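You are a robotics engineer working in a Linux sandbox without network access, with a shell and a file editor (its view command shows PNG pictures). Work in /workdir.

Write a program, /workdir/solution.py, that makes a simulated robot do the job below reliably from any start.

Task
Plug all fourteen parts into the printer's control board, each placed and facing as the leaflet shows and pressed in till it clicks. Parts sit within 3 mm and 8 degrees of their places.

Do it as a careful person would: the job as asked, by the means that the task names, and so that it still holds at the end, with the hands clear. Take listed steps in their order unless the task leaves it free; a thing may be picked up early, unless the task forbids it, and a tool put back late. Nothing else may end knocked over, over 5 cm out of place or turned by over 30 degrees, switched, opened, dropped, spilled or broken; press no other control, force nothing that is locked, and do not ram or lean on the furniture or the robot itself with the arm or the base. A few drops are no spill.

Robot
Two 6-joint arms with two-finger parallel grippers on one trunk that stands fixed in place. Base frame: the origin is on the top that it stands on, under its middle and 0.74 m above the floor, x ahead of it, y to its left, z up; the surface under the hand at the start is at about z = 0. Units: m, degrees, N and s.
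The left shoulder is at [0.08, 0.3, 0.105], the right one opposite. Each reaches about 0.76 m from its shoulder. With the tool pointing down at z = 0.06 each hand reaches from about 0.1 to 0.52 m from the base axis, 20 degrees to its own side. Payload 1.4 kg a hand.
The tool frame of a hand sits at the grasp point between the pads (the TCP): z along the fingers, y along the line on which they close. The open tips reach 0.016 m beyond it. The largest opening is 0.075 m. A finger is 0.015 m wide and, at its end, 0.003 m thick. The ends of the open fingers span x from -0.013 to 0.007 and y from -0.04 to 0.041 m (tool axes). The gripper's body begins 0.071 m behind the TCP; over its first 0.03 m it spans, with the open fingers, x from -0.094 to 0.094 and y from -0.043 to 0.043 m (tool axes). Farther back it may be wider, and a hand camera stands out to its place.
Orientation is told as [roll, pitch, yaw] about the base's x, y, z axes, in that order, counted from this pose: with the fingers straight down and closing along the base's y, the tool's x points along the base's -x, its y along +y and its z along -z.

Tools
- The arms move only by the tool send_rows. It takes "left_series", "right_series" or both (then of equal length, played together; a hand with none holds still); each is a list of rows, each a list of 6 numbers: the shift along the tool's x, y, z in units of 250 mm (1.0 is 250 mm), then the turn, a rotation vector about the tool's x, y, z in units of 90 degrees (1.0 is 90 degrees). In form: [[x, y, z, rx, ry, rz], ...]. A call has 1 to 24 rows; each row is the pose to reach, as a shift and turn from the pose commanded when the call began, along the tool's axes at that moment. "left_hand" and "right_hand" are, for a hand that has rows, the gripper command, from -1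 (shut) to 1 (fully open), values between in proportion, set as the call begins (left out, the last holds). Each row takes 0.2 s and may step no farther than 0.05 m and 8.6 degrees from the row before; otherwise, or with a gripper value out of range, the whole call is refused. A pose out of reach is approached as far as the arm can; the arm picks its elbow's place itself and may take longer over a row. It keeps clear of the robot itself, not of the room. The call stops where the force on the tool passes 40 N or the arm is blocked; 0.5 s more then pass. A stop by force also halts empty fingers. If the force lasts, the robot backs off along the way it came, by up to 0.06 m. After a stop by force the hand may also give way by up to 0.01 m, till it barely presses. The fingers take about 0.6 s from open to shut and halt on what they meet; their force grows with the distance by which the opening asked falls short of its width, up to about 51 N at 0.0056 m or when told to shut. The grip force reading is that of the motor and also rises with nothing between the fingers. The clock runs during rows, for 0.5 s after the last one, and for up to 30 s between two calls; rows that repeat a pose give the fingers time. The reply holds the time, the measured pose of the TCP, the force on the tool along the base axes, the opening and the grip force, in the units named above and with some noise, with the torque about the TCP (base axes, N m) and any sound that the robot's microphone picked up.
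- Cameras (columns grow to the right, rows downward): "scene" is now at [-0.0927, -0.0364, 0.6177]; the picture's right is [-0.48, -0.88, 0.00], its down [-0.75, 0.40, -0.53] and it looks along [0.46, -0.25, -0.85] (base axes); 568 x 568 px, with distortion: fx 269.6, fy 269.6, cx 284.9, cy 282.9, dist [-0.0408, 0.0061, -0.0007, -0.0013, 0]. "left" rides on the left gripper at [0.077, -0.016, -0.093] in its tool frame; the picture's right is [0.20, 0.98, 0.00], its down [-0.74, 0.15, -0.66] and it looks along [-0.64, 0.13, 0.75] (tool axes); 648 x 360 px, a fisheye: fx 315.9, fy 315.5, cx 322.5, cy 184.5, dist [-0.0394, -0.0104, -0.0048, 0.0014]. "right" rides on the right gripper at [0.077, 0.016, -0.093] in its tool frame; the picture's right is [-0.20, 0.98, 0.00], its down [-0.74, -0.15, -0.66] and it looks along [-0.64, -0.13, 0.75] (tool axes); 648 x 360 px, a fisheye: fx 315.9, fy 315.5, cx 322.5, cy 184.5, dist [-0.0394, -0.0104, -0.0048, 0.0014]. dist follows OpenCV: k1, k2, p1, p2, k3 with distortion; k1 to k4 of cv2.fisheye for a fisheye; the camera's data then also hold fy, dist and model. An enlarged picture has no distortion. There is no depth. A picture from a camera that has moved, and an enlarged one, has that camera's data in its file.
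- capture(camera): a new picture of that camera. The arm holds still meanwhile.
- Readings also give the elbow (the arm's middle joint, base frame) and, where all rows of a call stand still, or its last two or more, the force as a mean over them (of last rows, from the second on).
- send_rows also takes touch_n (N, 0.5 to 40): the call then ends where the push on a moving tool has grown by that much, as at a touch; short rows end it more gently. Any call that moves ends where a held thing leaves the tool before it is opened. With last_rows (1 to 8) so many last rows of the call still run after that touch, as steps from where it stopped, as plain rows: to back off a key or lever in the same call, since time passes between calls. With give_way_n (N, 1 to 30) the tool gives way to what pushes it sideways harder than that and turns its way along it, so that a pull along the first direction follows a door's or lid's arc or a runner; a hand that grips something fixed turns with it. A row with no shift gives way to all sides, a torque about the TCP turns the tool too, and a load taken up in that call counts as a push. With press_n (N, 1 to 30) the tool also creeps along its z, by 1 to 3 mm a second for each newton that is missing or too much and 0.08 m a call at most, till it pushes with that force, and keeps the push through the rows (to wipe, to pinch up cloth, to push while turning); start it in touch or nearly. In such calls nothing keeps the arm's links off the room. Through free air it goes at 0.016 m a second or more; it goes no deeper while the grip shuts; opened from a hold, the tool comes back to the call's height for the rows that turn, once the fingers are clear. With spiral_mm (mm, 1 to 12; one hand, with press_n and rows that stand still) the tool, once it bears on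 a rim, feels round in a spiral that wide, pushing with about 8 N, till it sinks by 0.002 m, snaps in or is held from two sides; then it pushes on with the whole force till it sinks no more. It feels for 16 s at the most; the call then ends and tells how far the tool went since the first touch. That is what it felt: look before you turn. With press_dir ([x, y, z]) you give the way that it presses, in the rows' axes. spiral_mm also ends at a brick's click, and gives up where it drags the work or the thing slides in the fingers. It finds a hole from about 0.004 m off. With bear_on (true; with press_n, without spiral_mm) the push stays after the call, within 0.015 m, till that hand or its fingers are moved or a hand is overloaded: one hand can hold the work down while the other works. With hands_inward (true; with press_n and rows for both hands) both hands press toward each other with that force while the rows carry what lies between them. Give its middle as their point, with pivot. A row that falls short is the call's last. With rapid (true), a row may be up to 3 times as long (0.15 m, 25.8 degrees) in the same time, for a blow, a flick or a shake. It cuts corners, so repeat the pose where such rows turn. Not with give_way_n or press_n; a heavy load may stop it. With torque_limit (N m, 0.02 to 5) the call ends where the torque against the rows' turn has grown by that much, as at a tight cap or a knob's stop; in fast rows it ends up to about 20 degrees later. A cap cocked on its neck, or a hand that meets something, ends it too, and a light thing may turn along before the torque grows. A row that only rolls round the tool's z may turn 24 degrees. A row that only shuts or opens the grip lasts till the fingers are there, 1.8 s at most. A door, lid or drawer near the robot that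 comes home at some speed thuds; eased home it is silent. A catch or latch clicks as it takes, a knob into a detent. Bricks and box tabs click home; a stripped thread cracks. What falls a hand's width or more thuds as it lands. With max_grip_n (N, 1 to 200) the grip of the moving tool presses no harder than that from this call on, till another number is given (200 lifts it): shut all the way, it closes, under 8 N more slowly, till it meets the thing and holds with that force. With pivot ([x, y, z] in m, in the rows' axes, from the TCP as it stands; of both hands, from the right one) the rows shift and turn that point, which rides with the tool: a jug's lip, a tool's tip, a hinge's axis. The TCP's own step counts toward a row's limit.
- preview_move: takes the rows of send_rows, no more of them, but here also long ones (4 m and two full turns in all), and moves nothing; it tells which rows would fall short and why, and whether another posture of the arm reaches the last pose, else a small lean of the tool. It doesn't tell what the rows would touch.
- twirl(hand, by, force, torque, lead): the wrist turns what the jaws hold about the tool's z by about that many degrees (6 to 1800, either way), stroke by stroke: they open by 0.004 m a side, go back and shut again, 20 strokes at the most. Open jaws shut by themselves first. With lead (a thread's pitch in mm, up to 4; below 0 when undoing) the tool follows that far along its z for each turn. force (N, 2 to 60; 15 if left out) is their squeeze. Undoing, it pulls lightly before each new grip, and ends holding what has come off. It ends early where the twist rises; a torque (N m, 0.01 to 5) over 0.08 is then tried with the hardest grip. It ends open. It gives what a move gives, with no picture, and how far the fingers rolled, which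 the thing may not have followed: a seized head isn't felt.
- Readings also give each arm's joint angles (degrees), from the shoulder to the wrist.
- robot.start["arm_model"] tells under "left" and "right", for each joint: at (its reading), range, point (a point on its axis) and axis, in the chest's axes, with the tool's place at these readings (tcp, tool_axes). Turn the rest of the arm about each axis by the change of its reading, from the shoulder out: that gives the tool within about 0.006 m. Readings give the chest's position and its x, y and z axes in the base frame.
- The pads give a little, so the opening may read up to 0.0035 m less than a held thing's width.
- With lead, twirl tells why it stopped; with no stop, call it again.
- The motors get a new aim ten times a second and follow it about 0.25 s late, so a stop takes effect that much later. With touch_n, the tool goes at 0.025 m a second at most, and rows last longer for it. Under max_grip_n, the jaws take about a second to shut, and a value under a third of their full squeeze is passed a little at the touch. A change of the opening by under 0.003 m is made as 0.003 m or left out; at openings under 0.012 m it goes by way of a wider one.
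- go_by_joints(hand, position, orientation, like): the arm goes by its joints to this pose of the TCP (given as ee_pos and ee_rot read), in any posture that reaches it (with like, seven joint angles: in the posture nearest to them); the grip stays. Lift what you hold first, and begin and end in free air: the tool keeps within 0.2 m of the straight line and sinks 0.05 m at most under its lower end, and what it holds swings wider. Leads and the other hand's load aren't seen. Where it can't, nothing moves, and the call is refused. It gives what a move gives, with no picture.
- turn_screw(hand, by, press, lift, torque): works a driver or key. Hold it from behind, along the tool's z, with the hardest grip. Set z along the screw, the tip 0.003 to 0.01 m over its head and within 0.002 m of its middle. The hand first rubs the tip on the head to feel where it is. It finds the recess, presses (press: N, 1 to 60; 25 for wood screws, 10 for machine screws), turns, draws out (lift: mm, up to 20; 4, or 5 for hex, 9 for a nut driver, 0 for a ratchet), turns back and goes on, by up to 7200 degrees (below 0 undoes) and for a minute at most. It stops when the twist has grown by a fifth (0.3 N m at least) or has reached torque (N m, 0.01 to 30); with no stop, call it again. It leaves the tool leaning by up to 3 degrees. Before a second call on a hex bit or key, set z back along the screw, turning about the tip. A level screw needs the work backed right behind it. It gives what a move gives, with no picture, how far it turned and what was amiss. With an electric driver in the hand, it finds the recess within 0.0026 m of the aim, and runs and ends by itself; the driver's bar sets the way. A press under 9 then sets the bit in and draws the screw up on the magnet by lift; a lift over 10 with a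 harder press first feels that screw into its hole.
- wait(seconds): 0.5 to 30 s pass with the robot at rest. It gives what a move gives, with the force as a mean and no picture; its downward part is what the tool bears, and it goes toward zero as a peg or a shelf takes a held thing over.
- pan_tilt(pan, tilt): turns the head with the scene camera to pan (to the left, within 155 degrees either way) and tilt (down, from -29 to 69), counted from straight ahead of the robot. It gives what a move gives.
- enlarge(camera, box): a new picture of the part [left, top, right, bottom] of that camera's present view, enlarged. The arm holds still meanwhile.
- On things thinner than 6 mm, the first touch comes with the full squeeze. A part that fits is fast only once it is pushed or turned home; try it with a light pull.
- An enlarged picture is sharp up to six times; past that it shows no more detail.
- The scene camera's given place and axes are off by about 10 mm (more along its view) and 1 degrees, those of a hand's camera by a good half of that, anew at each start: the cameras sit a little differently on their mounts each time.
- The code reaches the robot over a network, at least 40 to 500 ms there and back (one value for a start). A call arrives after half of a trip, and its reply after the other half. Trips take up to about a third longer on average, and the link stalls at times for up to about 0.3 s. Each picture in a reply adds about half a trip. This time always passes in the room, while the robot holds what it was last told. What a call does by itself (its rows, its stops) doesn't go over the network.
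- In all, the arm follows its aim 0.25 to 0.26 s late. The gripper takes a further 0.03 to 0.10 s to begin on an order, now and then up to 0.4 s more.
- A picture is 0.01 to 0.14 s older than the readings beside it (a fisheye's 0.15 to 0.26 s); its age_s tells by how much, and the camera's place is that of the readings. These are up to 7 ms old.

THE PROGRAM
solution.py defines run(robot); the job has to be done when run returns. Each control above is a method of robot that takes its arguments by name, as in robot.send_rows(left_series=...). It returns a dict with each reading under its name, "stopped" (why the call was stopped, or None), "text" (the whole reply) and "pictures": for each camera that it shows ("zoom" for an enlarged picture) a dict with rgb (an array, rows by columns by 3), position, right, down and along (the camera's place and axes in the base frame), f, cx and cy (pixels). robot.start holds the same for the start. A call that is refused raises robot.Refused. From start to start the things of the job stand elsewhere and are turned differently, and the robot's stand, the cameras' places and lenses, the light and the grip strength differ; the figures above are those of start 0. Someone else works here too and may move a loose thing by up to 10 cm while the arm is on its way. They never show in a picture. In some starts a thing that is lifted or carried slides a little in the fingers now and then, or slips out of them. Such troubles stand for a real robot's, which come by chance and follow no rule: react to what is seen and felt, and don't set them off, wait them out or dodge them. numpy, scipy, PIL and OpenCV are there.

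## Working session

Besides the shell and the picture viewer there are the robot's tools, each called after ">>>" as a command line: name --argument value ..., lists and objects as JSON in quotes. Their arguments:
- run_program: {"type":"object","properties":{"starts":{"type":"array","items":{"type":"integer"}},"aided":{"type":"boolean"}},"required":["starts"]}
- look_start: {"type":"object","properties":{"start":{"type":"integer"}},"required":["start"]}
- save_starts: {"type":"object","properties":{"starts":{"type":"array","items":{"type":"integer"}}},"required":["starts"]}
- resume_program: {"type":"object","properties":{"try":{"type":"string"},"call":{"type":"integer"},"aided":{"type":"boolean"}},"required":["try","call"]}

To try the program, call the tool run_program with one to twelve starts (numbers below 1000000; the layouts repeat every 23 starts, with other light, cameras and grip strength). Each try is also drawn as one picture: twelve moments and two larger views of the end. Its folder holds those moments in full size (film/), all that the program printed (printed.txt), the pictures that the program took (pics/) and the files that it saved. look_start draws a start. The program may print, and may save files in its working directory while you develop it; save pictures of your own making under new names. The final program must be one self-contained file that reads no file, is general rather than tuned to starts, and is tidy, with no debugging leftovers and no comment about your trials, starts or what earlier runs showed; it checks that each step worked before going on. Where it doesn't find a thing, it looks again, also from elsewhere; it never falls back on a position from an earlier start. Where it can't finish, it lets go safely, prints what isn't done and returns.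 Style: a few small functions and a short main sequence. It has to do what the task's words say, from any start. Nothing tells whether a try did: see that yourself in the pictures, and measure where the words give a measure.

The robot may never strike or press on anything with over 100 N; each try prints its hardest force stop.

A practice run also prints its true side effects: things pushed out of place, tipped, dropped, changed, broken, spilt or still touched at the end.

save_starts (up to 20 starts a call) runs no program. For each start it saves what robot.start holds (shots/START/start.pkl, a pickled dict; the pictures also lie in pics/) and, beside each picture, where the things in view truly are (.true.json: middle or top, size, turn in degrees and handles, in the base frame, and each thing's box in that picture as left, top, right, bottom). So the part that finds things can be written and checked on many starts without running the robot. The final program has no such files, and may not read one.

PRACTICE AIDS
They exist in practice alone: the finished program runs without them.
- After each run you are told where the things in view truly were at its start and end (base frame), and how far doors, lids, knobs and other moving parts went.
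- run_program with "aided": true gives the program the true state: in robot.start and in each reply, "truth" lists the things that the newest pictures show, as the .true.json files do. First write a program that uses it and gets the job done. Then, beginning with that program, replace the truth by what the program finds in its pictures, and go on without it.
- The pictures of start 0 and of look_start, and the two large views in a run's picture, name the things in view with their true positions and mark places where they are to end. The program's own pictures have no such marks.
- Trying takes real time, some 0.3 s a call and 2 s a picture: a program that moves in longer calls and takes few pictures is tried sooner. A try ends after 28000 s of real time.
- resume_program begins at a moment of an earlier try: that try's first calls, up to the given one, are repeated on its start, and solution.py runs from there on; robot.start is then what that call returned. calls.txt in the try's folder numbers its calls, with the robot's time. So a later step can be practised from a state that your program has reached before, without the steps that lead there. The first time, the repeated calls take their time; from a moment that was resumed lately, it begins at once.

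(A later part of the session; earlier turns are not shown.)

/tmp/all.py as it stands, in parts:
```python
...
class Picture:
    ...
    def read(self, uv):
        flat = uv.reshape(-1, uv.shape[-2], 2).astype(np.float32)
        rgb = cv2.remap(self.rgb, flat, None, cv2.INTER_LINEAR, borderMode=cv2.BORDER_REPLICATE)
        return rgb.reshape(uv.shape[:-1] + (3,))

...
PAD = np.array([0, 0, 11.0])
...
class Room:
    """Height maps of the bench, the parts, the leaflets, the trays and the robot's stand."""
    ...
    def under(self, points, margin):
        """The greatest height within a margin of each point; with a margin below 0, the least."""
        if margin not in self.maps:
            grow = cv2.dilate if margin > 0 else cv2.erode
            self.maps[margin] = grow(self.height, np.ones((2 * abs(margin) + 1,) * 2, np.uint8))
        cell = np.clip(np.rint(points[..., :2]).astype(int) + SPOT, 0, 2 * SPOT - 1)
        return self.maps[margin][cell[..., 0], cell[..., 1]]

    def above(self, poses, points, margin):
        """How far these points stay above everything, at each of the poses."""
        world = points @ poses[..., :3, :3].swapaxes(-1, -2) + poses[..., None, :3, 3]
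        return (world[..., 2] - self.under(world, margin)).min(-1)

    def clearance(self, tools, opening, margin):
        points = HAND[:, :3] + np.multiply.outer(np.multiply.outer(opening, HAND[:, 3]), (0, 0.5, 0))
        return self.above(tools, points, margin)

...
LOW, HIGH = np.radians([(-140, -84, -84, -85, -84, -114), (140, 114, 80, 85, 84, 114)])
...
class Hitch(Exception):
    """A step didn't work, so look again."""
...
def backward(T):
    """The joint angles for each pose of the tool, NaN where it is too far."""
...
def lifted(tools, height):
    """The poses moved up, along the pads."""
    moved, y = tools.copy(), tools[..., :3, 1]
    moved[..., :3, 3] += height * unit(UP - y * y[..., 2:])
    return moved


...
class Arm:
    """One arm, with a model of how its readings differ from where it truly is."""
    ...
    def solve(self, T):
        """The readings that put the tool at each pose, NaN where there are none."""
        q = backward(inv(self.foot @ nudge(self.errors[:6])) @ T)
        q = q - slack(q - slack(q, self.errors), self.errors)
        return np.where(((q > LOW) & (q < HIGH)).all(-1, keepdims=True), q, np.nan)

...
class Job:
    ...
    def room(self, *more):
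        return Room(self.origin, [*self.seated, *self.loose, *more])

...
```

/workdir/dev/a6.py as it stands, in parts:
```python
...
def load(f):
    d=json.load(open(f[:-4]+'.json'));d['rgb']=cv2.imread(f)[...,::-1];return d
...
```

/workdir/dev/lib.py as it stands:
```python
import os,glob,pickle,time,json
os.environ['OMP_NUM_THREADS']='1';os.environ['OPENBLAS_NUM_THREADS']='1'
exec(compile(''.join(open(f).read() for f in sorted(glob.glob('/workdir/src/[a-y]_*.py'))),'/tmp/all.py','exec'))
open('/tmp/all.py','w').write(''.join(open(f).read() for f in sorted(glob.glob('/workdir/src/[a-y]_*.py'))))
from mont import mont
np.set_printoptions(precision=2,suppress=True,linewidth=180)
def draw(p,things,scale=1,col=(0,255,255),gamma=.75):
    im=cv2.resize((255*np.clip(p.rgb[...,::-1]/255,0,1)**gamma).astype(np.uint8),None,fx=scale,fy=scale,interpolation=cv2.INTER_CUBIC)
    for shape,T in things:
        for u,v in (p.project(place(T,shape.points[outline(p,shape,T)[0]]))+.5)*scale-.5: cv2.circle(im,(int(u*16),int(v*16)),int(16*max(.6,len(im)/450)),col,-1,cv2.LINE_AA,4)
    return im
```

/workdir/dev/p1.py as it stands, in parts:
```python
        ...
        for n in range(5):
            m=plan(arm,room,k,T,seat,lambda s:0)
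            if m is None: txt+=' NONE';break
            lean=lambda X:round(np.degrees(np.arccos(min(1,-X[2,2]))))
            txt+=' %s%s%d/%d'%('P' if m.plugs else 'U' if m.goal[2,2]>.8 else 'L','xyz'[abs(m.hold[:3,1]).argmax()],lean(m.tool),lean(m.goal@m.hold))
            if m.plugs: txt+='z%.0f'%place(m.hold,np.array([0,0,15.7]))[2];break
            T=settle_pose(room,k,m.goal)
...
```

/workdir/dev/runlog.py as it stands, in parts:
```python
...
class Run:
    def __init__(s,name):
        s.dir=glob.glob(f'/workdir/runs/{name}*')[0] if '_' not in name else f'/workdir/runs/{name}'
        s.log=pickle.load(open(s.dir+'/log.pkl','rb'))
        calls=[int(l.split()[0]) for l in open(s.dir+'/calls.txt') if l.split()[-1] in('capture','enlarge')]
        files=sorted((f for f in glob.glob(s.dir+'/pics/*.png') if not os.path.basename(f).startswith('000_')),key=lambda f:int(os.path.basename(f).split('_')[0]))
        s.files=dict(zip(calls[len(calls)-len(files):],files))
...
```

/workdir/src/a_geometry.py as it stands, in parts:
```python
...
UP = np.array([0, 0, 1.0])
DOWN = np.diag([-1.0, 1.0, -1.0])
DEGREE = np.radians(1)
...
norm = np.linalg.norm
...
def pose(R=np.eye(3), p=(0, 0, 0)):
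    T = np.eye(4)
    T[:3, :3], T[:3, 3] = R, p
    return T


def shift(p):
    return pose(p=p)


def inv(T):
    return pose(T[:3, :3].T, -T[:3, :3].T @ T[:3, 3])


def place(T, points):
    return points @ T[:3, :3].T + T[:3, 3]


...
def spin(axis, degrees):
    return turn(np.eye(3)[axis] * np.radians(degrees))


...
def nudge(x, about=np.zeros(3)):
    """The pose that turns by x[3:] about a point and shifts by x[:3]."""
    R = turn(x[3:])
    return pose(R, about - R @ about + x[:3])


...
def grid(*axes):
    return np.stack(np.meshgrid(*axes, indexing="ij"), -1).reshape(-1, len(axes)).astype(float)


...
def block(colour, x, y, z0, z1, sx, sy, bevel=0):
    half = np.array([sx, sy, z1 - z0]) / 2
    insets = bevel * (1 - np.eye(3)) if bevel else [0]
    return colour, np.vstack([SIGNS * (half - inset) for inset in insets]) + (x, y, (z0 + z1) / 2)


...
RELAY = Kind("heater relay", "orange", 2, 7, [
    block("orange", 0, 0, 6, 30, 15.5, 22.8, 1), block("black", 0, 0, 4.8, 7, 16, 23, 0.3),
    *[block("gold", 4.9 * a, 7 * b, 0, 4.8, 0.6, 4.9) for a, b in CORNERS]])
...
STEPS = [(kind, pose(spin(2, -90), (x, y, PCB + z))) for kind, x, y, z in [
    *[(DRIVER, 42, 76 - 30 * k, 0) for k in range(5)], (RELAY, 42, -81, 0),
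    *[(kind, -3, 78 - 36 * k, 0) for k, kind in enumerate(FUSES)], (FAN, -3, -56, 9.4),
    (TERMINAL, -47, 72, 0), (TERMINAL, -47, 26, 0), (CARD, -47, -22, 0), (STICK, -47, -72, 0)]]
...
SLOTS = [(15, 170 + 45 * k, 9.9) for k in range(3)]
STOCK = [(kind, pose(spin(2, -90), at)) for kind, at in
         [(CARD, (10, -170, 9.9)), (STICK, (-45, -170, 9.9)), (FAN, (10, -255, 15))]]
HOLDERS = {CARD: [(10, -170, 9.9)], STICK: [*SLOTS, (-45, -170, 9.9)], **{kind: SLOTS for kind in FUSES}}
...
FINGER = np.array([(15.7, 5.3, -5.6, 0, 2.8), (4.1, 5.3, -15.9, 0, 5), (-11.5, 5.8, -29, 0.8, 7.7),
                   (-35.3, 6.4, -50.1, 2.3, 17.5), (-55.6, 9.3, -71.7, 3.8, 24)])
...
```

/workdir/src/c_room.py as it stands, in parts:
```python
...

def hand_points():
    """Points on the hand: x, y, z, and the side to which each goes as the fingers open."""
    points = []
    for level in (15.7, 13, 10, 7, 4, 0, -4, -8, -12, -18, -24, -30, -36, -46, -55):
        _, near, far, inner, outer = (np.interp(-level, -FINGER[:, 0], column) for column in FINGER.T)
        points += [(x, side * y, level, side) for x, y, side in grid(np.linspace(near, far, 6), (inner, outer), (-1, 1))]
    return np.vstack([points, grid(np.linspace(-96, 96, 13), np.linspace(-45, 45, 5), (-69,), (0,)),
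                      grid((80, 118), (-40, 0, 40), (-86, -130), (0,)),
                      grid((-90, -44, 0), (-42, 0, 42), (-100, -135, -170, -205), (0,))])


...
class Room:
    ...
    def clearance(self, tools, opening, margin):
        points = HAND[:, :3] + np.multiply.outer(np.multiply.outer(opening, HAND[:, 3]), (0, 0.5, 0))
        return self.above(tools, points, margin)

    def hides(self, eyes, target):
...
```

View /tmp/m1.png

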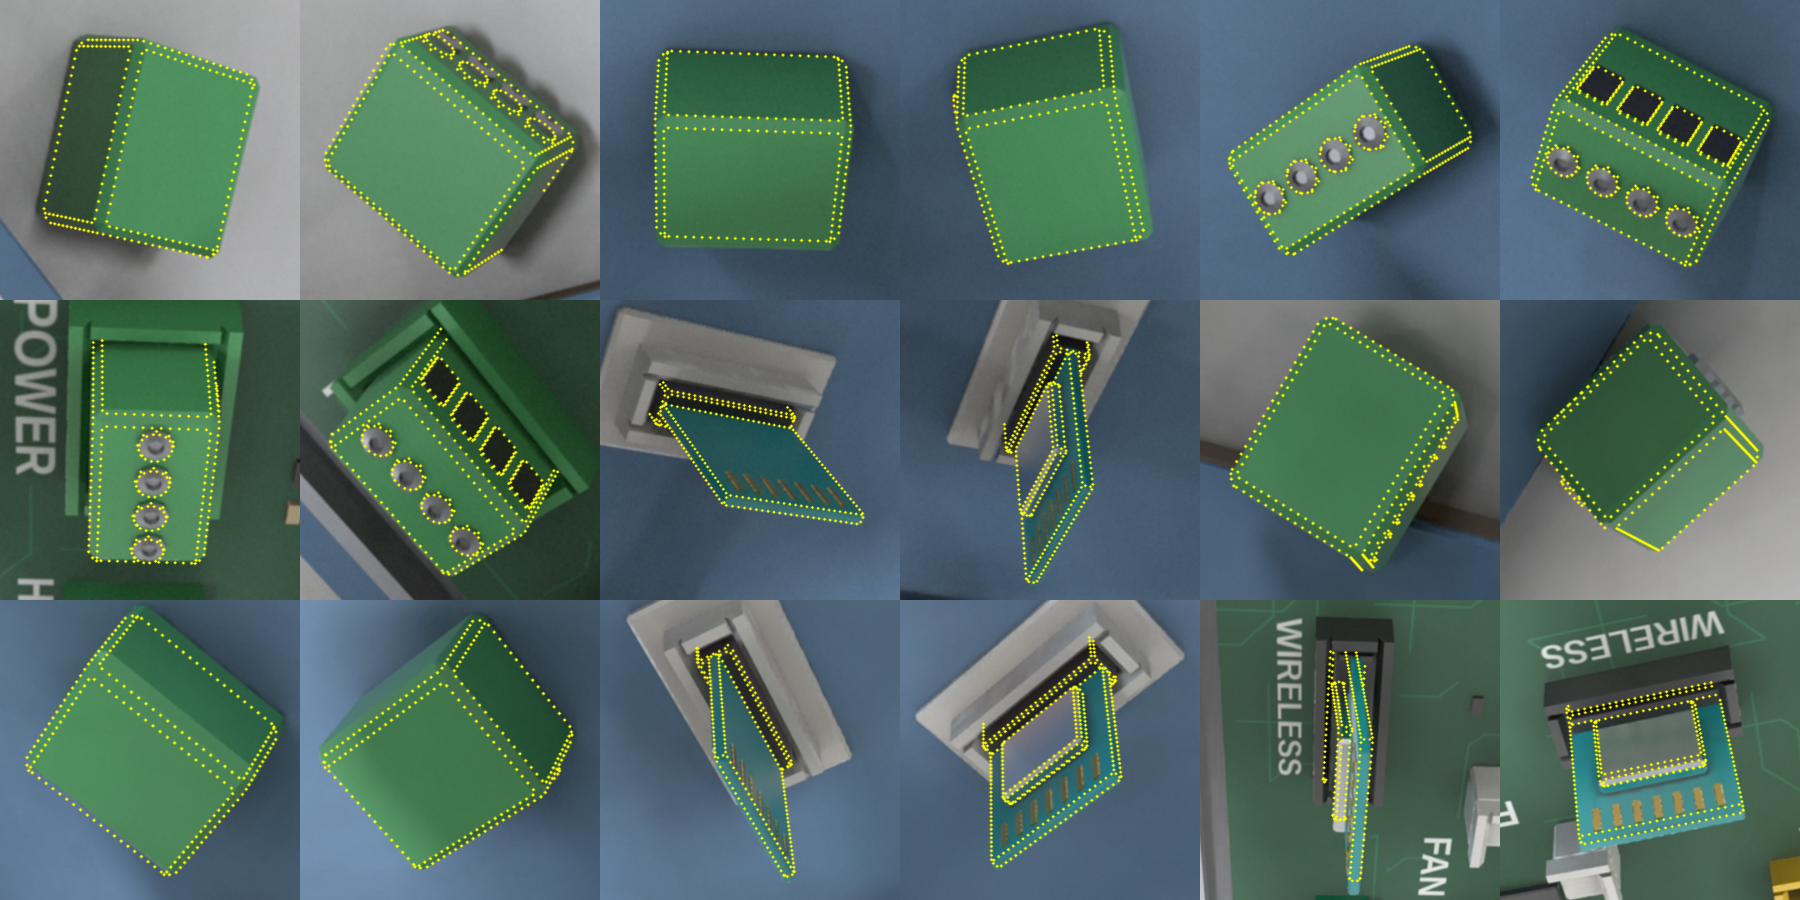

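```bash
cd /workdir && cat > dev/sub.py <<'E'
def sub(f,a,b):
    f='/workdir/'+f;s=open(f).read();assert s.count(a)==1,(f,a,s.count(a));open(f,'w').write(s.replace(a,b))
A,B,C,D,E,F,G,H=['src/'+n+'.py' for n in 'a_geometry b_vision c_room d_arm e_plan f_look g_job h_main'.split()]
E
cat > src/e_plan.py <<'E'


# ---------------------------------------------------------------- planning

HOVER = 35
# The orientations in which a part can rest, with their costs: upright, lying, on its head.
FACES = [(0, np.eye(3)), *[(200, spin(axis, a)) for axis in (0, 1) for a in (-90, 90)], (400, spin(0, 180))]
Move = namedtuple("Move", "tool hold width opening goal plugs")


@cache
def grasps(kind):
    """All ways to hold a part: the tool's pose in the part's frame, the width, a cost and the number of its slope."""
    found, offsets = [], grid(range(-9, 4, 3), np.arange(5, 16 + kind.radius))
    for axis, y in enumerate(np.eye(3)):
        ticks = [np.arange(-size / 2 + 0.4, size / 2, 1.2) for size in kind.size]
        cells = grid(*ticks[:axis], [0], *ticks[axis + 1:])
        at = (cells + kind.centre)[:, None]
        within = ((at >= kind.body[:, 0]) & (at <= kind.body[:, 1]) | (y > 0)).all(2)
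        ends = [np.where(within, s * kind.body[:, k, axis], -99).max(1) for k, s in enumerate((-1, 1))]
        for side, slope in product((0, 1), range(0, 360, 5)):
            z, closing = spin(axis, slope) @ ([1, 0, 0] if axis == 2 else -UP), y * (-1) ** side
            R = np.stack([np.cross(closing, z), closing, z], 1)
            x, deep = np.moveaxis(cells @ R[:, ::2] + offsets[:, None], -1, 0)
            inset = np.minimum(np.minimum(15.7 - deep, 5.3 - x), 0.75 * (x + 5.6) + 0.66 * (15.7 - deep))
            outer = [np.where(inset > -1.8, end, -99).max(1) for end in ends]
            pads = [(inset > 0) & (deep > 0) & (end > most[:, None] - 0.8) for end, most in zip(ends, outer)]
            area = 1.44 * np.minimum(pads[0].sum(1), pads[1].sum(1))
            for k in np.nonzero((area > 12) & (outer[0] > -99))[0]:
                at = kind.centre * (1 - y) + y * (outer[1][k] - outer[0][k]) / 2 - R[:, ::2] @ offsets[k]
                middles = [cells[pad[k]].mean(0) for pad in pads]
                cost = 600 / min(area[k], 90) + norm(sum(middles) * [2, 2, 0.5]) / 2 + 2 * norm(middles[0] - middles[1])
                found.append((pose(R, at), outer[0][k] + outer[1][k], cost, (2 * axis + side) * 72 + slope // 5))
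    return [np.array(column) for column in zip(*found)]


def cheapest(costs, groups, count):
    """The numbers of the cheapest few of each group, the cheapest first."""
    order = np.argsort(costs)
    return np.array([j for n, j in enumerate(order) if (groups[order[:n]] == groups[j]).sum() < count], int)


def reaches(arm, tools):
    return np.isfinite(arm.solve(tools) + arm.solve(lifted(tools, HOVER)))[..., 0]


def strain(arm, tools):
    """A cost for a bent wrist, infinite out of reach."""
    return np.where(reaches(arm, tools), abs(arm.solve(tools)) @ [0, 0, 0, 3, 3, 3], np.inf)


def picks(arm, room, kind, T, skew, pivot):
    """The grasps that can be made of the part, if the fingers may turn it by skew: numbers, costs, tools, openings."""
    holds, widths, costs, _ = grasps(kind)
    tools, degrees = nudge(np.r_[0, 0, 0, skew], place(T, pivot)) @ T @ holds, norm(skew) / DEGREE
    k = np.nonzero((tools[:, 2, 2] < -0.7) & (abs(tools[:, :3, 1] @ skew) < 5 * DEGREE))[0]
    k = k[reaches(arm, tools[k])]
    k = k[room.clearance(tools[k], widths[k], 1) > 0.3]
    extra, openings = np.full(len(k), np.inf), np.zeros(len(k))
    for gap, margin, cost in ((7, 5, 0), (4.5, 2, 8), (2.5, 1, 20)):
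        opening = np.maximum(widths[k] + 2 * gap + degrees * kind.radius / 25, 13)
        j = np.nonzero(np.isinf(extra))[0]
        j = j[room.clearance(tools[k[j]], opening[j], margin) > 0.3]
        extra[j], openings[j] = cost + degrees / 2, opening[j]
    ok = np.isfinite(extra)
    return k[ok], (costs[k] + extra + 60 * (1 + tools[k, 2, 2]))[ok], tools[k[ok]], openings[ok]


def grounded(kind, T):
    """The pose raised or lowered so that the part's lowest point is at 0."""
    return shift(-UP * place(T, kind.points)[:, 2].min()) @ T


def rests(arm, room, kind, face, near):
    """Where a part can rest on a face, in a holder or in a free place from which it is easily taken on; with costs."""
    if face == 0 and kind in HOLDERS:
        poses = np.array([pose(spin(2, yaw), slot) for slot in HOLDERS[kind] for yaw in (-90, 90)])
        poses = poses[room.under(poses[:, :3, 3], 14) < 20]
        return poses, norm(poses[:, :3, 3] - arm.foot[:3, 3], axis=1) / 20
    spots = grid(range(-185, 170, 20), range(-320, 321, 20), [0])
    spots[:, 2] = room.under(spots, 28)
    spots = spots[spots[:, 2] - room.under(spots, -28) < 0.5]
    costs = abs(norm((spots - arm.foot[:3, 3])[:, :2], axis=1) - 270) / 8 + norm(spots - near, axis=1) / 40
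    best, T = np.argsort(costs)[:50], grounded(kind, pose(FACES[face][1]) @ shift(-kind.centre))
    poses = np.array([pose(spin(2, yaw), spot) @ T for spot in spots[best] for yaw in range(0, 360, 15)])
    holds, widths, prices, slopes = grasps(kind)
    rows = (T @ holds)[:, 2]
    k = np.nonzero((abs(rows[:, 1]) < 0.05) & (rows[:, 2] < -0.76) & (rows @ TIPS > 0.5).all(1))[0]
    prices = prices + 300 * (1 + holds[:, 2, 2])
    onward = [np.where(room.clearance(poses @ holds[j], widths[j] + 14, 6) > 0, prices[j], np.inf)
              + strain(arm, poses @ holds[j]) for j in k[cheapest(prices[k], slopes[k], 1)[:3]]]
    costs = np.repeat(costs[best], 24) + np.min(onward, 0)
    return poses[np.isfinite(costs)], costs[np.isfinite(costs)]


def best_place(arm, room, hold, width, goals, costs, margin):
    """The cheapest goal to which the held part can be taken, or None."""
    costs = costs + strain(arm, goals @ hold)
    k = np.argsort(costs)[:min(np.isfinite(costs).sum(), 200)]
    for opening in (width + 2 * margin + 5, width):
        k = k[room.clearance(goals[k] @ hold, opening, margin) > 1]
    return goals[k[0]] if len(k) else None


def tilts(kind, hold, face):
    """The ways to set a held part on a face, as (cost, turn of the part); a little tilt rights itself."""
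    cost, R = FACES[face]
    if abs(R[2] @ hold[:3, 1]) < 0.05:
        for tilt in range(-15, 16, 5):
            lean = nudge(np.r_[0, 0, 0, hold[:3, 1] * tilt * DEGREE], UP * kind.depth / 2)
            down = R[2] @ (lean @ hold)[:3, 2]
            if down < -0.73:
                yield cost + tilt ** 2 / 5 + 60 * (1 + down), shift(R[2] * (
                    (kind.points @ R[2]).min() - (place(lean, kind.points) @ R[2]).min())) @ lean


def plan(arm, room, kind, T, seat, whims):
    """The next move of a part: into its socket, else upright, else to a handier place. Whims vary the choice."""
    holds, widths, _, slopes = grasps(kind)
    first = [(np.cross(T[:3, 2], UP), UP * kind.depth / 2)] * int(T[2, 2] > 0.8) + [(np.zeros(3), kind.centre)]
    others = [[(axis * a * DEGREE, kind.centre) for axis in np.eye(3) for a in (-size, size)] for size in (15, 30)]
    places = cache(lambda face: rests(arm, room, kind, face, T[:3, 3]))
    for skews in (first, *others):
        k, costs, tools, openings = map(np.concatenate, zip(*[picks(arm, room, kind, T, *skew) for skew in skews]))
        costs = costs + whims[slopes[k]]
        square = np.nonzero(holds[k, 2, 2] < -0.98)[0]
        for j in square[np.argsort(costs[square] + 3000 * (1 + holds[k[square], 2, 2]))]:
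            goal = best_place(arm, room, holds[k[j]] @ shift(UP), widths[k[j]], seat @ kind.turns, 0, 1)
            if goal is not None:
                return Move(tools[j], holds[k[j]], widths[k[j]], openings[j], goal, True)
        options = [(cost + costs[j], j, face, lean) for j in cheapest(costs, slopes[k], 4)
                   for face in range(len(FACES)) for cost, lean in tilts(kind, holds[k[j]], face)]
        for _, j, face, lean in sorted(options, key=lambda option: option[0]):
            poses, prices = places(face)
            margin = 1 if face == 0 and kind in HOLDERS else 5
            goal = best_place(arm, room, holds[k[j]], widths[k[j]], poses @ lean, prices, margin)
            if goal is not None:
                return Move(tools[j], holds[k[j]], widths[k[j]], openings[j], goal, False)
    raise Hitch("the fingers can't get at the part")
E
cd dev && python3 - <<'E'
from sub import *
sub(A,'block("orange", 0, 0, 6, 30, 15.5, 22.8, 1)','block("orange", 0, 0, 5.8, 30.2, 16, 23.2, 1)')
s=open('../'+C).read()
i,j=s.index('def hand_points'),s.index('PAD =')
s=s[:i]+'''def finger_points():
    """Points on the fingers: x, y, z, and the side to which each goes as the fingers open."""
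    points = []
    for level in (15.7, 13, 10, 7, 4, 0, -4, -8, -12, -16, -21, -26, -31, -36, -42, -48, -55):
        _, near, far, inner, outer = (np.interp(-level, -FINGER[:, 0], column) for column in FINGER.T)
        points += [(x, side * y, level, side) for x, y, side in grid((near, -2, far), (inner, outer), (-1, 1))]
        points += [(far, side * (inner + outer) / 2, level, side) for side in (-1, 1)]
    return np.array(points)


HAND = finger_points()
TIPS = np.array([(5.3, 0, 15.7, 1), (-5.6, 0, 15.7, 1)]).T
BODY = np.vstack([grid(np.linspace(-96, 96, 11), np.linspace(-45, 45, 5), (-69,)),
                  grid((99, 118), np.linspace(-40, 40, 5), (-86, -130)),
                  grid((-90, -44, 0), (-42, 0, 42), (-100, -135, -170, -205))])
'''+s[j:]
s=s.replace('''        return self.above(tools, points, margin)
''','''        return np.minimum(self.above(tools, points, margin), self.above(tools, BODY, 15) - 3)
''')
open('../'+C,'w').write(s)
s=open('p1.py').read()
s=s.replace('''            m=plan(arm,room,k,T,seat,lambda s:0)
            if m is None: txt+=' NONE';break
''','''            try: m=plan(arm,room,k,T,seat,np.zeros(432))
            except Hitch: txt+=' NONE';break
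''').replace("lean(m.goal@m.hold))\n","lean(m.goal@m.hold))+('' if m.plugs else 't%d'%round(np.degrees(np.arccos(abs(m.goal[2,:3]).max()))))\n")
open('p1.py','w').write(s)
E
(python3 p1.py 0 1 2 3 4 5 6 7 8 9 > /tmp/p1a.txt 2>&1 &) ; python3 p1.py 10 11 12 13 14 15 16 17 18 19 > /tmp/p1b.txt 2>&1; sleep 5; cat /tmp/p1a.txt /tmp/p1b.txt
```

```text
0 24 step@419 Uy35/40t15 Px0/0z8|step@331 Uy40/40t10 Px0/0z8|step@247 Ly17/20t0 Uy40/40t10 Py0/0z14|step@190 Ly5/5t0 Uy40/40t10 Px0/0z8|step@382 Uy35/40t15 Px0/0z8|heat@329 Ly0/0t0 Uy40/40t10 Py0/0z9|red@329 Ux35/40t15 Py15/0z11|blue@285 Lx0/0t0 Lx0/0t0 Ux45/40t5 Py5/0z10|yell@335 Lx0/0t0 Lx0/0t0 Ux35/40t15 Py15/0z11|boar@369 Py0/0z-2|term@190 Lx5/5t0 Ux40/40t10 Py0/0z10|term@225 Lx0/0t0 Ux40/40t10 Py0/0z10|wire@302 Py0/0z9|firm@267 Px0/0z13
1 10 step@354 Uy40/40t10 Px0/0z8|step@304 Lz15/0t0 Uy40/40t10 Px0/0z8|step@236 Uy45/40t5 Py0/0z14|step@245 Ly5/5t0 Uy40/40t10 Px0/0z8|step@254 Uy34/40t0 Py0/0z14|heat@351 Uy40/40t10 Py0/0z9|red@393 Lx0/0t0 Ux35/40t15 Py15/0z11|blue@384 Ux40/40t10 Py10/0z10|yell@347 Ux40/40t10 Py10/0z10|boar@369 Py0/0z-2|term@82 NONE|term@264 Lx0/0t0 Ux35/40t15 Py0/0z10|wire@302 Py0/0z9|firm@267 Px0/0z13
2 13 step@367 Uy35/40t15 Py0/0z14|step@449 Ly5/5t0 Uy40/40t10 Py0/0z14|step@376 Uy35/40t15 Py0/0z14|step@442 Uy40/40t10 Px0/0z8|step@312 Lz5/5t0 Uy45/40t5 Px0/0z8|heat@419 Ly0/0t0 Uy45/40t5 Py0/0z9|red@468 Lx5/5t0 Lx0/0t0 Lx0/0t0 Lx0/0t0 Lx0/0t0|blue@404 Lx0/0t0 Lx0/0t0 Lx0/0t0 Lx0/0t0 Lx0/0t0|yell@283 Lx0/0t0 Lx0/0t0 Lx0/0t0 Lx0/0t0 Lx0/0t0|boar@362 Py0/0z-2|term@156 Ux35/40t15 Py0/0z10|term@219 Lx0/0t0 Ux40/40t10 Py0/0z10|wire@308 Px0/0z9|firm@264 Px0/0z13
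3 11 step@478 Uy45/40t5 Py0/0z14|step@545 Ly35/35t0 Uy40/40t10 Px0/0z8|step@392 Ly5/5t0 Uy40/40t10 Px0/0z8|step@477 Ly5/5t0 Uy40/40t10 Px0/0z8|step@336 Ly5/5t0 Uy40/40t10 Px0/0z8|heat@297 Ly0/0t0 Uy40/40t10 Px0/0z9|red@373 Lx0/0t0 Lx0/0t0 Lx0/0t0 Lx0/0t0 Lx0/0t0|blue@494 Lx5/5t0 Ux35/40t15 Py0/0z10|yell@361 Lx0/0t0 Ux35/40t15 Py0/0z10|boar@233 Py0/0z-2|term@117 Lz0/0t0 Ux40/40t10 Py0/0z10|term@104 NONE|wire@208 Px0/0z9|firm@154 Py0/0z12
4 12 step@467 Ly5/5t0 Uy40/40t10 Px0/0z8|step@369 Ly5/5t0 Uy40/40t10 Px0/0z8|step@397 Ly5/5t0 Uy45/40t5 Py0/0z14|step@431 Uy40/40t10 Px0/0z8|step@315 Uy27/25t0 Px0/0z8|heat@411 Uy40/40t10 Px0/0z9|red@339 Lx0/0t0 Lx0/0t0 Lx0/0t0 Lx0/0t0 Lx0/0t0|blue@337 Lx0/0t0 Lx0/0t0 Lx0/0t0 Lx0/0t0 Lx0/0t0|yell@361 Lx0/0t0 Lx0/0t0 Lx0/0t0 Lx0/0t0 Lx0/0t0|boar@362 Py0/0z-2|term@255 Lz0/0t0 Ux45/40t5 Px0/0z10|term@301 Ux40/40t10 Px0/0z10|wire@308 Px0/0z9|firm@264 Px0/0z13
5 11 step@404 Ly5/5t0 Uy45/40t5 Px0/0z8|step@435 Uy35/40t15 Px0/0z8|step@355 Uy40/40t10 Px0/0z8|step@242 Ly0/0t0 Uy40/40t10 Py0/0z14|step@312 Ly5/5t0 Uy45/40t5 Px0/0z8|heat@349 Ly0/0t0 Uy40/40t10 Py0/0z9|red@312 Lx0/0t0 Ux45/40t5 Py5/0z10|blue@381 Lx0/0t0 Ux45/40t5 Py5/0z10|yell@313 Lx0/0t0 Lx0/0t0 Ux35/40t15 Py15/0z11|boar@369 Py0/0z-2|term@216 Lx0/0t0 Ux40/40t10 Py0/0z10|term@253 Ux35/40t15 Py0/0z10|wire@302 Py0/0z9|firm@267 Px0/0z13
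6 9 step@357 Uy40/40t10 Px0/0z8|step@351 Uy35/40t15 Px0/0z8|step@332 Ly5/5t0 Uy45/40t5 Px0/0z8|step@326 Uy35/40t15 Px0/0z8|step@322 Ly5/5t0 Uy40/40t10 Py0/0z14|heat@369 Ly0/0t0 Uy40/40t10 Px0/0z9|red@362 Lx0/0t0 Lx0/0t0 Ux35/40t15 Py15/0z11|blue@385 Lx0/0t0 Ux35/40t15 Py15/0z11|yell@338 Lx0/0t0 Lx0/0t0 Ux45/40t5 Py5/0z10|boar@369 Py0/0z-2|term@184 Lz0/0t0 Ux45/40t5 Py0/0z10|wire@302 Py0/0z9|firm@267 Px0/0z13
7 11 step@438 Uy35/40t15 Px0/0z8|step@295 Uy40/40t10 Px0/0z8|step@359 Uy35/40t15 Py0/0z14|step@362 Uy40/40t10 Px0/0z8|step@209 Ly5/5t0 Uy40/40t10 Py0/0z14|heat@339 Ly0/0t0 Uy40/40t10 Py0/0z9|red@411 Lx5/5t0 Lx0/0t0 Lx0/0t0 Lx0/0t0 Lx0/0t0|blue@365 Lx0/0t0 Lx0/0t0 Lx0/0t0 Lx0/0t0 Lx0/0t0|yell@284 Lx0/0t0 Ux35/40t15 Py15/0z11|boar@369 Py0/0z-2|term@234 Ux35/40t15 Py0/0z10|term@231 Ux35/40t15 Py0/0z10|wire@302 Py0/0z9|firm@267 Px0/0z13
8 10 step@322 Uy35/40t15 Px0/0z8|step@292 Uy45/40t5 Px0/0z8|step@339 Uy35/40t15 Px0/0z8|step@339 Uy40/40t10 Px0/0z8|step@293 Ly5/5t0 Uy45/40t5 Py0/0z14|heat@392 Ly5/5t0 Uy40/40t10 Py0/0z9|red@375 Ux35/40t15 Py15/0z11|blue@393 Lx0/0t0 Lx0/0t0 Ux35/40t15 Py15/0z11|yell@355 Lx0/0t0 Ux35/40t15 Py15/0z11|boar@369 Py0/0z-2|term@142 Ux40/40t10 Py0/0z10|term@246 Lz0/0t0 Ux40/40t10 Py0/0z10|wire@302 Py0/0z9|firm@267 Px0/0z13
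9 10 step@275 Uy35/40t15 Py0/0z14|step@296 Ly5/5t0 Uy35/40t15 Px0/0z8|step@222 Ly5/5t0 Uy40/40t10 Py0/0z14|step@309 Ly5/5t0 Uy35/40t15 Px0/0z8|step@329 Ly5/5t0 Uy35/40t15 Px0/0z8|heat@344 Ly0/0t0 Uy40/40t10 Px0/0z9|red@311 Lx0/0t0 Ux35/40t15 Py15/0z11|blue@309 Lx0/0t0 Lx0/0t0 Ux35/40t15 Py15/0z11|yell@371 Ux35/40t15 Py15/0z11|boar@369 Py0/0z-2|term@174 Py0/0z10|term@176 Ux35/40t15 Py0/0z10|wire@302 Py0/0z9|firm@267 Px0/0z13
10 24 step@554 Uy40/40t10 Px0/0z8|step@519 Ly10/10t0 Uy40/40t10 Py0/0z14|step@485 Ly10/10t0 Uy40/40t10 Px0/0z8|step@382 Ly5/5t0 Uy40/40t10 Px0/0z8|step@389 Ly5/5t0 Uy40/40t10 Px0/0z8|heat@398 Ly0/0t0 Uy40/40t10 Px0/0z9|red@397 Lz0/0t0 Ux35/40t15 Py5/5z10|blue@491 Lz15/0t0 Ux35/40t15 Py5/5z10|yell@438 Lx5/5t0 Lx0/0t0 Ux35/40t15 Py5/5z10|boar@300 Py0/0z-2|term@208 Ux40/35t15 Py0/0z11|term@323 Ux45/40t5 Px0/0z10|wire@267 Px0/0z9|firm@214 Px0/0z13
11 14 step@388 Ly2/10t10 Uy40/40t10 Px0/0z8|step@481 Ly10/10t0 Uy40/40t10 Px0/0z8|step@349 Ly13/5t0 Uy40/40t10 Py0/0z14|step@388 Ly21/0t5 Uy40/40t10 Py0/0z14|step@408 Ly5/5t0 Uy40/40t10 Px0/0z8|heat@402 Ly0/0t0 Uy40/40t10 Py0/0z9|red@402 Lx0/0t0 Lx0/0t0 Lx0/0t0 Lx0/0t0 Lx0/0t0|blue@468 Lx0/0t0 Lx0/0t0 Lx0/0t0 Lx0/0t0 Lx0/0t0|yell@379 Lx0/0t0 Lx0/0t0 Lx0/0t0 Lx0/0t0 Lx0/0t0|boar@362 Py0/0z-2|term@167 Ux40/40t10 Py0/0z10|term@269 Lx0/0t0 Ux45/40t5 Px0/0z10|wire@308 Px0/0z9|firm@264 Px0/0z13
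12 11 step@314 Ly5/5t0 Uy45/40t5 Px0/0z8|step@290 Ly5/5t0 Uy40/40t10 Px0/0z8|step@237 Lz5/5t0 Uy45/40t5 Px0/0z8|step@287 Ly5/5t0 Uy40/40t10 Px0/0z8|step@357 Ly5/5t0 Uy40/40t10 Px0/0z8|heat@342 Uy35/40t15 Py0/0z9|red@211 Lx10/10t0 Lx0/0t0 Ux35/40t15 Py15/0z11|blue@274 Ux35/40t15 Py15/0z11|yell@367 Lx0/0t0 Ux35/40t15 Py15/0z11|boar@369 Py0/0z-2|term@149 Lx0/0t0 Ux35/40t15 Py0/0z10|term@189 Lx0/0t0 Ux40/40t10 Py0/0z10|wire@302 Py0/0z9|firm@267 Px0/0z13
13 10 step@287 Uy40/40t10 Px0/0z8|step@435 Ly5/5t0 Uy40/40t10 Px0/0z8|step@375 Uy35/40t15 Px0/0z8|step@387 Ly10/10t0 Uy40/40t10 Py0/0z14|step@362 Ly0/0t0 Uy40/40t10 Px0/0z8|heat@335 Ly0/0t0 Uy40/40t10 Py0/0z9|red@249 Lx0/0t0 Lx0/0t0 Ux35/40t15 Py15/0z11|blue@350 Lx0/0t0 Ux35/40t15 Py15/0z11|yell@273 Lx5/0t0 Lx0/0t0 Ux35/40t15 Py15/0z11|boar@369 Py0/0z-2|term@225 Ux35/40t15 Py0/0z10|term@179 Ux35/40t15 Py0/0z10|wire@302 Py0/0z9|firm@267 Px0/0z13
14 11 step@398 Uy40/40t10 Px0/0z8|step@260 Ly0/0t0 Uy40/40t10 Py0/0z14|step@370 Ly5/5t0 Uy40/40t10 Px0/0z8|step@337 Ly0/0t0 Uy45/40t5 Py0/0z14|step@338 Uy40/40t10 Py0/0z14|heat@348 Ly0/0t0 Uy40/40t10 Py0/0z9|red@221 Lx0/0t0 Lx0/0t0 Lx0/0t0 Lx0/0t0 Lx0/0t0|blue@412 Lx0/0t0 Ux35/40t15 Py15/0z11|yell@356 Ux35/40t15 Py15/0z11|boar@369 Py0/0z-2|term@137 Lx9/0t0 Ux40/40t10 Py0/0z10|term@249 Lx0/0t0 Ux35/40t15 Py0/0z10|wire@302 Py0/0z9|firm@267 Px0/0z13
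15 11 step@392 Uy34/40t0 Px0/0z8|step@276 Uy40/40t10 Px0/0z8|step@367 Ly0/0t0 Uy40/40t10 Px0/0z8|step@297 Ly5/5t0 Uy45/40t5 Px0/0z8|step@404 Uy35/40t15 Px0/0z8|heat@398 Ly5/5t0 Uy40/40t10 Py0/0z9|red@360 Lx0/0t0 Ux35/40t15 Py15/0z11|blue@361 Lx11/10t0 Lx0/0t0 Ux35/40t15 Py15/0z11|yell@263 Lx0/0t0 Ux35/40t15 Py15/0z11|boar@369 Py0/0z-2|term@162 Ly40/40t10 Uy40/40t10 Py0/0z10|term@93 Lz40/40t0 Ux40/40t10 Py0/0z10|wire@302 Py0/0z9|firm@267 Px0/0z13
16 15 step@600 Uy35/35t0 Py0/0z14|step@549 Ly21/15t0 Uy40/40t10 Py0/0z14|step@507 Ly10/10t0 Uy35/40t15 Py0/0z14|step@374 Ly5/5t0 Uy40/40t10 Px0/0z8|step@393 Ly5/5t0 Uy45/40t5 Px0/0z8|heat@437 Ly0/0t0 Uy45/40t5 Py0/0z9|red@447 Lx0/0t0 Ux35/40t15 Py5/5z10|blue@544 Lx34/30t0 Ly40/40t10 Ly0/0t0 Ly0/0t0 Ly0/0t0|yell@467 Lx5/0t5 Lx0/0t0 Lx0/0t0 Lx0/0t0 Lx0/0t0|boar@300 Py0/0z-2|term@303 Lx0/0t0 Ux40/40t10 Uy0/0t0 Px5/5z10|term@156 Lz0/0t0 Ux40/40t10 Py0/0z10|wire@267 Px0/0z9|firm@214 Px0/0z13
17 13 step@484 Ly10/10t0 Uy45/40t5 Py0/0z14|step@365 Ly6/5t0 Uy35/40t15 Py0/0z14|step@466 Ly5/5t0 Uy35/40t15 Py0/0z14|step@383 Ly5/5t0 Uy40/40t10 Px0/0z8|step@446 Uy35/40t15 Px0/0z8|heat@359 Ly0/0t0 Uy40/40t10 Px0/0z9|red@391 Lx0/0t0 Lx0/0t0 Lx0/0t0 Lx0/0t0 Lx0/0t0|blue@412 Lx0/0t0 Lx0/0t0 Lx0/0t0 Lx0/0t0 Lx0/0t0|yell@421 Lx5/5t0 Lx0/0t0 Lx0/0t0 Lx0/0t0 Lx0/0t0|boar@362 Py0/0z-2|term@291 Lx0/0t0 Ux40/40t10 Py0/0z10|term@240 Lx0/0t0 Ux40/40t10 Px0/0z10|wire@308 Px0/0z9|firm@264 Px0/0z13
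18 10 step@311 Uy40/40t10 Px0/0z8|step@332 Ly5/5t0 Uy35/40t15 Px0/0z8|step@256 Px0/0z9|step@384 Ly0/0t0 Uy40/40t10 Px0/0z8|step@374 Uy35/40t15 Px0/0z8|heat@350 Ly5/5t0 Uy45/40t5 Px0/0z9|red@265 Lx2/5t0 Lx0/0t0 Ux35/40t15 Py15/0z11|blue@372 Lx0/0t0 Ux35/40t15 Py15/0z11|yell@358 Lx0/0t0 Lx0/0t0 Ux35/40t15 Py15/0z11|boar@369 Py0/0z-2|term@206 Lx0/0t0 Ux45/40t5 Py0/0z10|term@158 Lz0/0t0 Ux45/40t5 Py0/0z10|wire@302 Py0/0z9|firm@267 Px0/0z13
19 11 step@375 Uy28/40t0 Px0/0z8|step@391 Ly5/5t0 Uy40/40t10 Px0/0z8|step@355 Ly5/5t0 Uy40/40t10 Px0/0z8|step@346 Ly5/5t0 Uy40/40t10 Px0/0z8|step@349 Uy40/40t10 Px0/0z8|heat@416 Uy35/40t15 Px0/0z9|red@344 Lx0/0t0 Lx0/0t0 Lx0/0t0 Lx0/0t0 Lx0/0t0|blue@323 Lx5/5t0 Lx0/0t0 Lx0/0t0 Lx0/0t0 Lx0/0t0|yell@382 Lx0/0t0 Lx0/0t0 Lx0/0t0 Lx0/0t0 Lx0/0t0|boar@369 Py0/0z-2|term@193 Lx0/0t0 Ux40/40t10 Py0/0z10|term@255 Lx0/0t0 Ux35/40t15 Py0/0z10|wire@302 Py0/0z9|firm@267 Px0/0z13
```

```bash
cd /workdir/dev && cat > p2.py <<'E'
from p1 import *
r=R();r.start=pickle.load(open(f'../shots/0/start.pkl','rb'))
for o in [(258,-350,0),(308,-300,0),(308,-200,0),(258,-150,0)]:
    o=np.array(o,float);arm=Arm(r,'right',o);room=Room(o,STOCK+STEPS[:6]);print(o)
    for slot,top in [*[(s,17) for s in SLOTS],*[(STEPS[k][1][:3,3],30.5) for k in(6,7,8)]]:
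        txt=''
        for d,yaw in product((-1,1),(0,180)):
            txt+=' | %s %s:'%('+x' if d>0 else '-x','cam' if (d<0)==(yaw==0) else 'back')
            for lean in (30,35,40,45):
                T=pose(spin(1,d*lean)@spin(2,yaw)@DOWN);T[:3,3]=np.array([slot[0],slot[1],top+7])-T[:3,:3]@PAD
                q=np.degrees(backward(inv(arm.foot)@np.array([T,lifted(T,HOVER)])));bad=[j+1 for j in range(6) if not((q[:,j]>LOW[j]/DEGREE)&(q[:,j]<HIGH[j]/DEGREE)).all()]
                txt+=' '+('J%d=%d'%(bad[0],np.nan_to_num(q[abs(q[:,bad[0]-1]).argmax(),bad[0]-1])) if bad else 'c%d'%room.above(T,BODY,15)).ljust(7)
        print(np.array(slot[:2]).astype(int),txt)
print(r.start['arm_model']['right'])
E
python3 p2.py
```

```text
[ 258. -350.    0.]
[ 15 170]  | -x cam: c37     c26     c15     c4      | -x back: J6=-129 J6=-127 J6=-125 J6=-123 | +x back: J4=87   J4=91   J4=95   J4=99   | +x cam: J4=89   J4=94   J4=98   J4=102 
[ 15 215]  | -x cam: c37     c26     c15     c4      | -x back: J6=-121 J6=-119 J6=-117 J6=-115 | +x back: J4=88   J4=92   J4=96   J4=101  | +x cam: J4=89   J4=94   J4=98   J4=103 
[ 15 260]  | -x cam: c37     c26     c15     c4      | -x back: J6=-115 c26     c15     c4      | +x back: J4=90   J4=94   J4=99   J4=103  | +x cam: J4=89   J4=94   J4=99   J4=104 
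[-3 78]  | -x cam: c-87    c-100   c-114   c-127   | -x back: J6=-160 J6=-158 J3=81   J2=-85  | +x back: J4=87   J4=90   J4=94   J4=97   | +x cam: J4=93   J4=96   J4=100  J4=103 
[-3 42]  | -x cam: c-87    c-100   c-114   c-127   | -x back: J6=174  J6=173  J3=81   J2=-94  | +x back: J4=87   J4=90   J4=94   J4=97   | +x cam: J4=93   J4=96   J4=100  J4=103 
[-3  6]  | -x cam: c-87    c-100   c-114   c-127   | -x back: J6=150  J6=147  J3=80   J3=84   | +x back: J4=87   J4=90   J4=94   J4=97   | +x cam: J4=93   J4=96   J4=100  J4=103 
[ 308. -300.    0.]
[ 15 170]  | -x cam: c37     c26     c15     c4      | -x back: J6=-132 J6=-131 J6=-131 J6=-131 | +x back: J4=96   J4=102  J4=107  J4=113  | +x cam: J4=94   J4=99   J4=105  J4=110 
[ 15 215]  | -x cam: c37     c26     c15     c4      | -x back: J6=-126 J6=-125 J6=-125 J6=-125 | +x back: J4=100  J4=106  J4=113  J4=121  | +x cam: J4=95   J4=101  J4=107  J4=113 
[ 15 260]  | -x cam: c37     c26     c15     c4      | -x back: J6=-121 J6=-120 J6=-120 J6=-120 | +x back: J4=106  J4=116  J2=0    J2=0    | +x cam: J4=98   J4=104  J4=111  J4=119 
[-3 78]  | -x cam: c58     c47     c35     c22     | -x back: J6=-150 J6=-149 J6=-148 J3=81   | +x back: J4=93   J4=97   J4=102  J4=106  | +x cam: J4=94   J4=99   J4=104  J4=108 
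[-3 42]  | -x cam: c58     c47     c-80    c-96    | -x back: J6=-162 J6=-162 J3=80   J3=84   | +x back: J4=92   J4=97   J4=101  J4=105  | +x cam: J4=95   J4=99   J4=104  J4=108 
[-3  6]  | -x cam: c58     c47     c-80    c-96    | -x back: J6=-177 J6=-177 J3=81   J3=85   | +x back: J4=92   J4=97   J4=101  J4=105  | +x cam: J4=95   J4=99   J4=104  J4=108 
[ 308. -200.    0.]
[ 15 170]  | -x cam: c37     c26     c15     c4      | -x back: J6=-120 J6=-119 J6=-119 J6=-119 | +x back: J4=109  J2=0    J2=0    J2=0    | +x cam: J4=99   J4=105  J4=112  J4=121 
[ 15 215]  | -x cam: c37     c26     c15     c4      | -x back: J6=-116 J6=-115 J6=-115 J6=-115 | +x back: J2=0    J2=0    J2=0    J2=0    | +x cam: J4=104  J4=113  J2=0    J2=0   
[ 15 260]  | -x cam: c37     c26     c15     c4      | -x back: c37     c26     c15     c4      | +x back: J2=0    J2=0    J2=0    J2=0    | +x cam: J2=0    J2=0    J2=0    J2=0   
[-3 78]  | -x cam: c58     c47     c35     c22     | -x back: J6=-127 J6=-126 J6=-125 J6=-125 | +x back: J4=96   J4=101  J4=106  J4=111  | +x cam: J4=95   J4=100  J4=105  J4=111 
[-3 42]  | -x cam: c58     c47     c35     c22     | -x back: J6=-133 J6=-132 J6=-131 J6=-131 | +x back: J4=94   J4=99   J4=104  J4=109  | +x cam: J4=94   J4=99   J4=104  J4=109 
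[-3  6]  | -x cam: c58     c47     c35     c22     | -x back: J6=-142 J6=-141 J6=-140 J6=-139 | +x back: J4=93   J4=98   J4=102  J4=107  | +x cam: J4=94   J4=99   J4=104  J4=109 
[ 258. -150.    0.]
[ 15 170]  | -x cam: c37     c26     c15     c4      | -x back: c37     c26     c15     c4      | +x back: J4=102  J4=109  J2=0    J2=0    | +x cam: J4=95   J4=101  J4=107  J4=114 
[ 15 215]  | -x cam: c37     c26     c15     c4      | -x back: c37     c26     c15     c4      | +x back: J2=0    J2=0    J2=0    J2=0    | +x cam: J4=102  J4=110  J2=0    J2=0   
[ 15 260]  | -x cam: c37     c26     c15     c4      | -x back: c37     c26     c15     c4      | +x back: J2=0    J2=0    J2=0    J2=0    | +x cam: J2=0    J2=0    J2=0    J2=0   
[-3 78]  | -x cam: c58     c47     c35     c22     | -x back: c58     c47     c37     c-573   | +x back: J4=91   J4=95   J4=99   J4=103  | +x cam: J4=91   J4=95   J4=100  J4=105 
[-3 42]  | -x cam: c58     c47     c35     c22     | -x back: c58     c47     c37     c26     | +x back: J4=89   J4=93   J4=97   J4=101  | +x cam: J4=90   J4=95   J4=99   J4=104 
[-3  6]  | -x cam: c40     c27     c13     c0      | -x back: J6=-116 J6=-114 c37     c26     | +x back: J4=88   J4=92   J4=96   J4=99   | +x cam: J4=91   J4=95   J4=99   J4=103 
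{'at': [0.46, 25.39, 0.0, 73.55, 81.68, 89.41, 0.71], 'range': [[-148.0, 173.0], [-88.0, 118.0], [0.0, 0.0], [2.0, 175.0], [-88.0, 88.0], [2.0, 178.0], [-118.0, 118.0]], 'point': [[0.06, -0.3, -0.0409], [0.08, -0.2998, 0.0], [0.08, -0.2998, 0.0], [0.1932, -0.2989, 0.2385], [0.4446, -0.2969, 0.2597], [0.4832, -0.2966, 0.1853], [0.4434, -0.2966, 0.1504]], 'axis': [[0.0, 0.0, 1.0], [-0.008, 1.0, 0.0], [0.0, 0.0, 0.0], [-0.008, 1.0, 0.0], [-0.008, 1.0, 0.0], [-0.9999, -0.008, 0.011], [-0.0111, 0.0103, -0.9999]], 'slides': [False, False, False, False, False, False, False], 'tcp': [0.3979, -0.295, 0.0199], 'tool_axes': [[-0.9999, 0.0044, 0.0111], [0.0045, 0.9999, 0.0102], [-0.0111, 0.0103, -0.9999]]}
```

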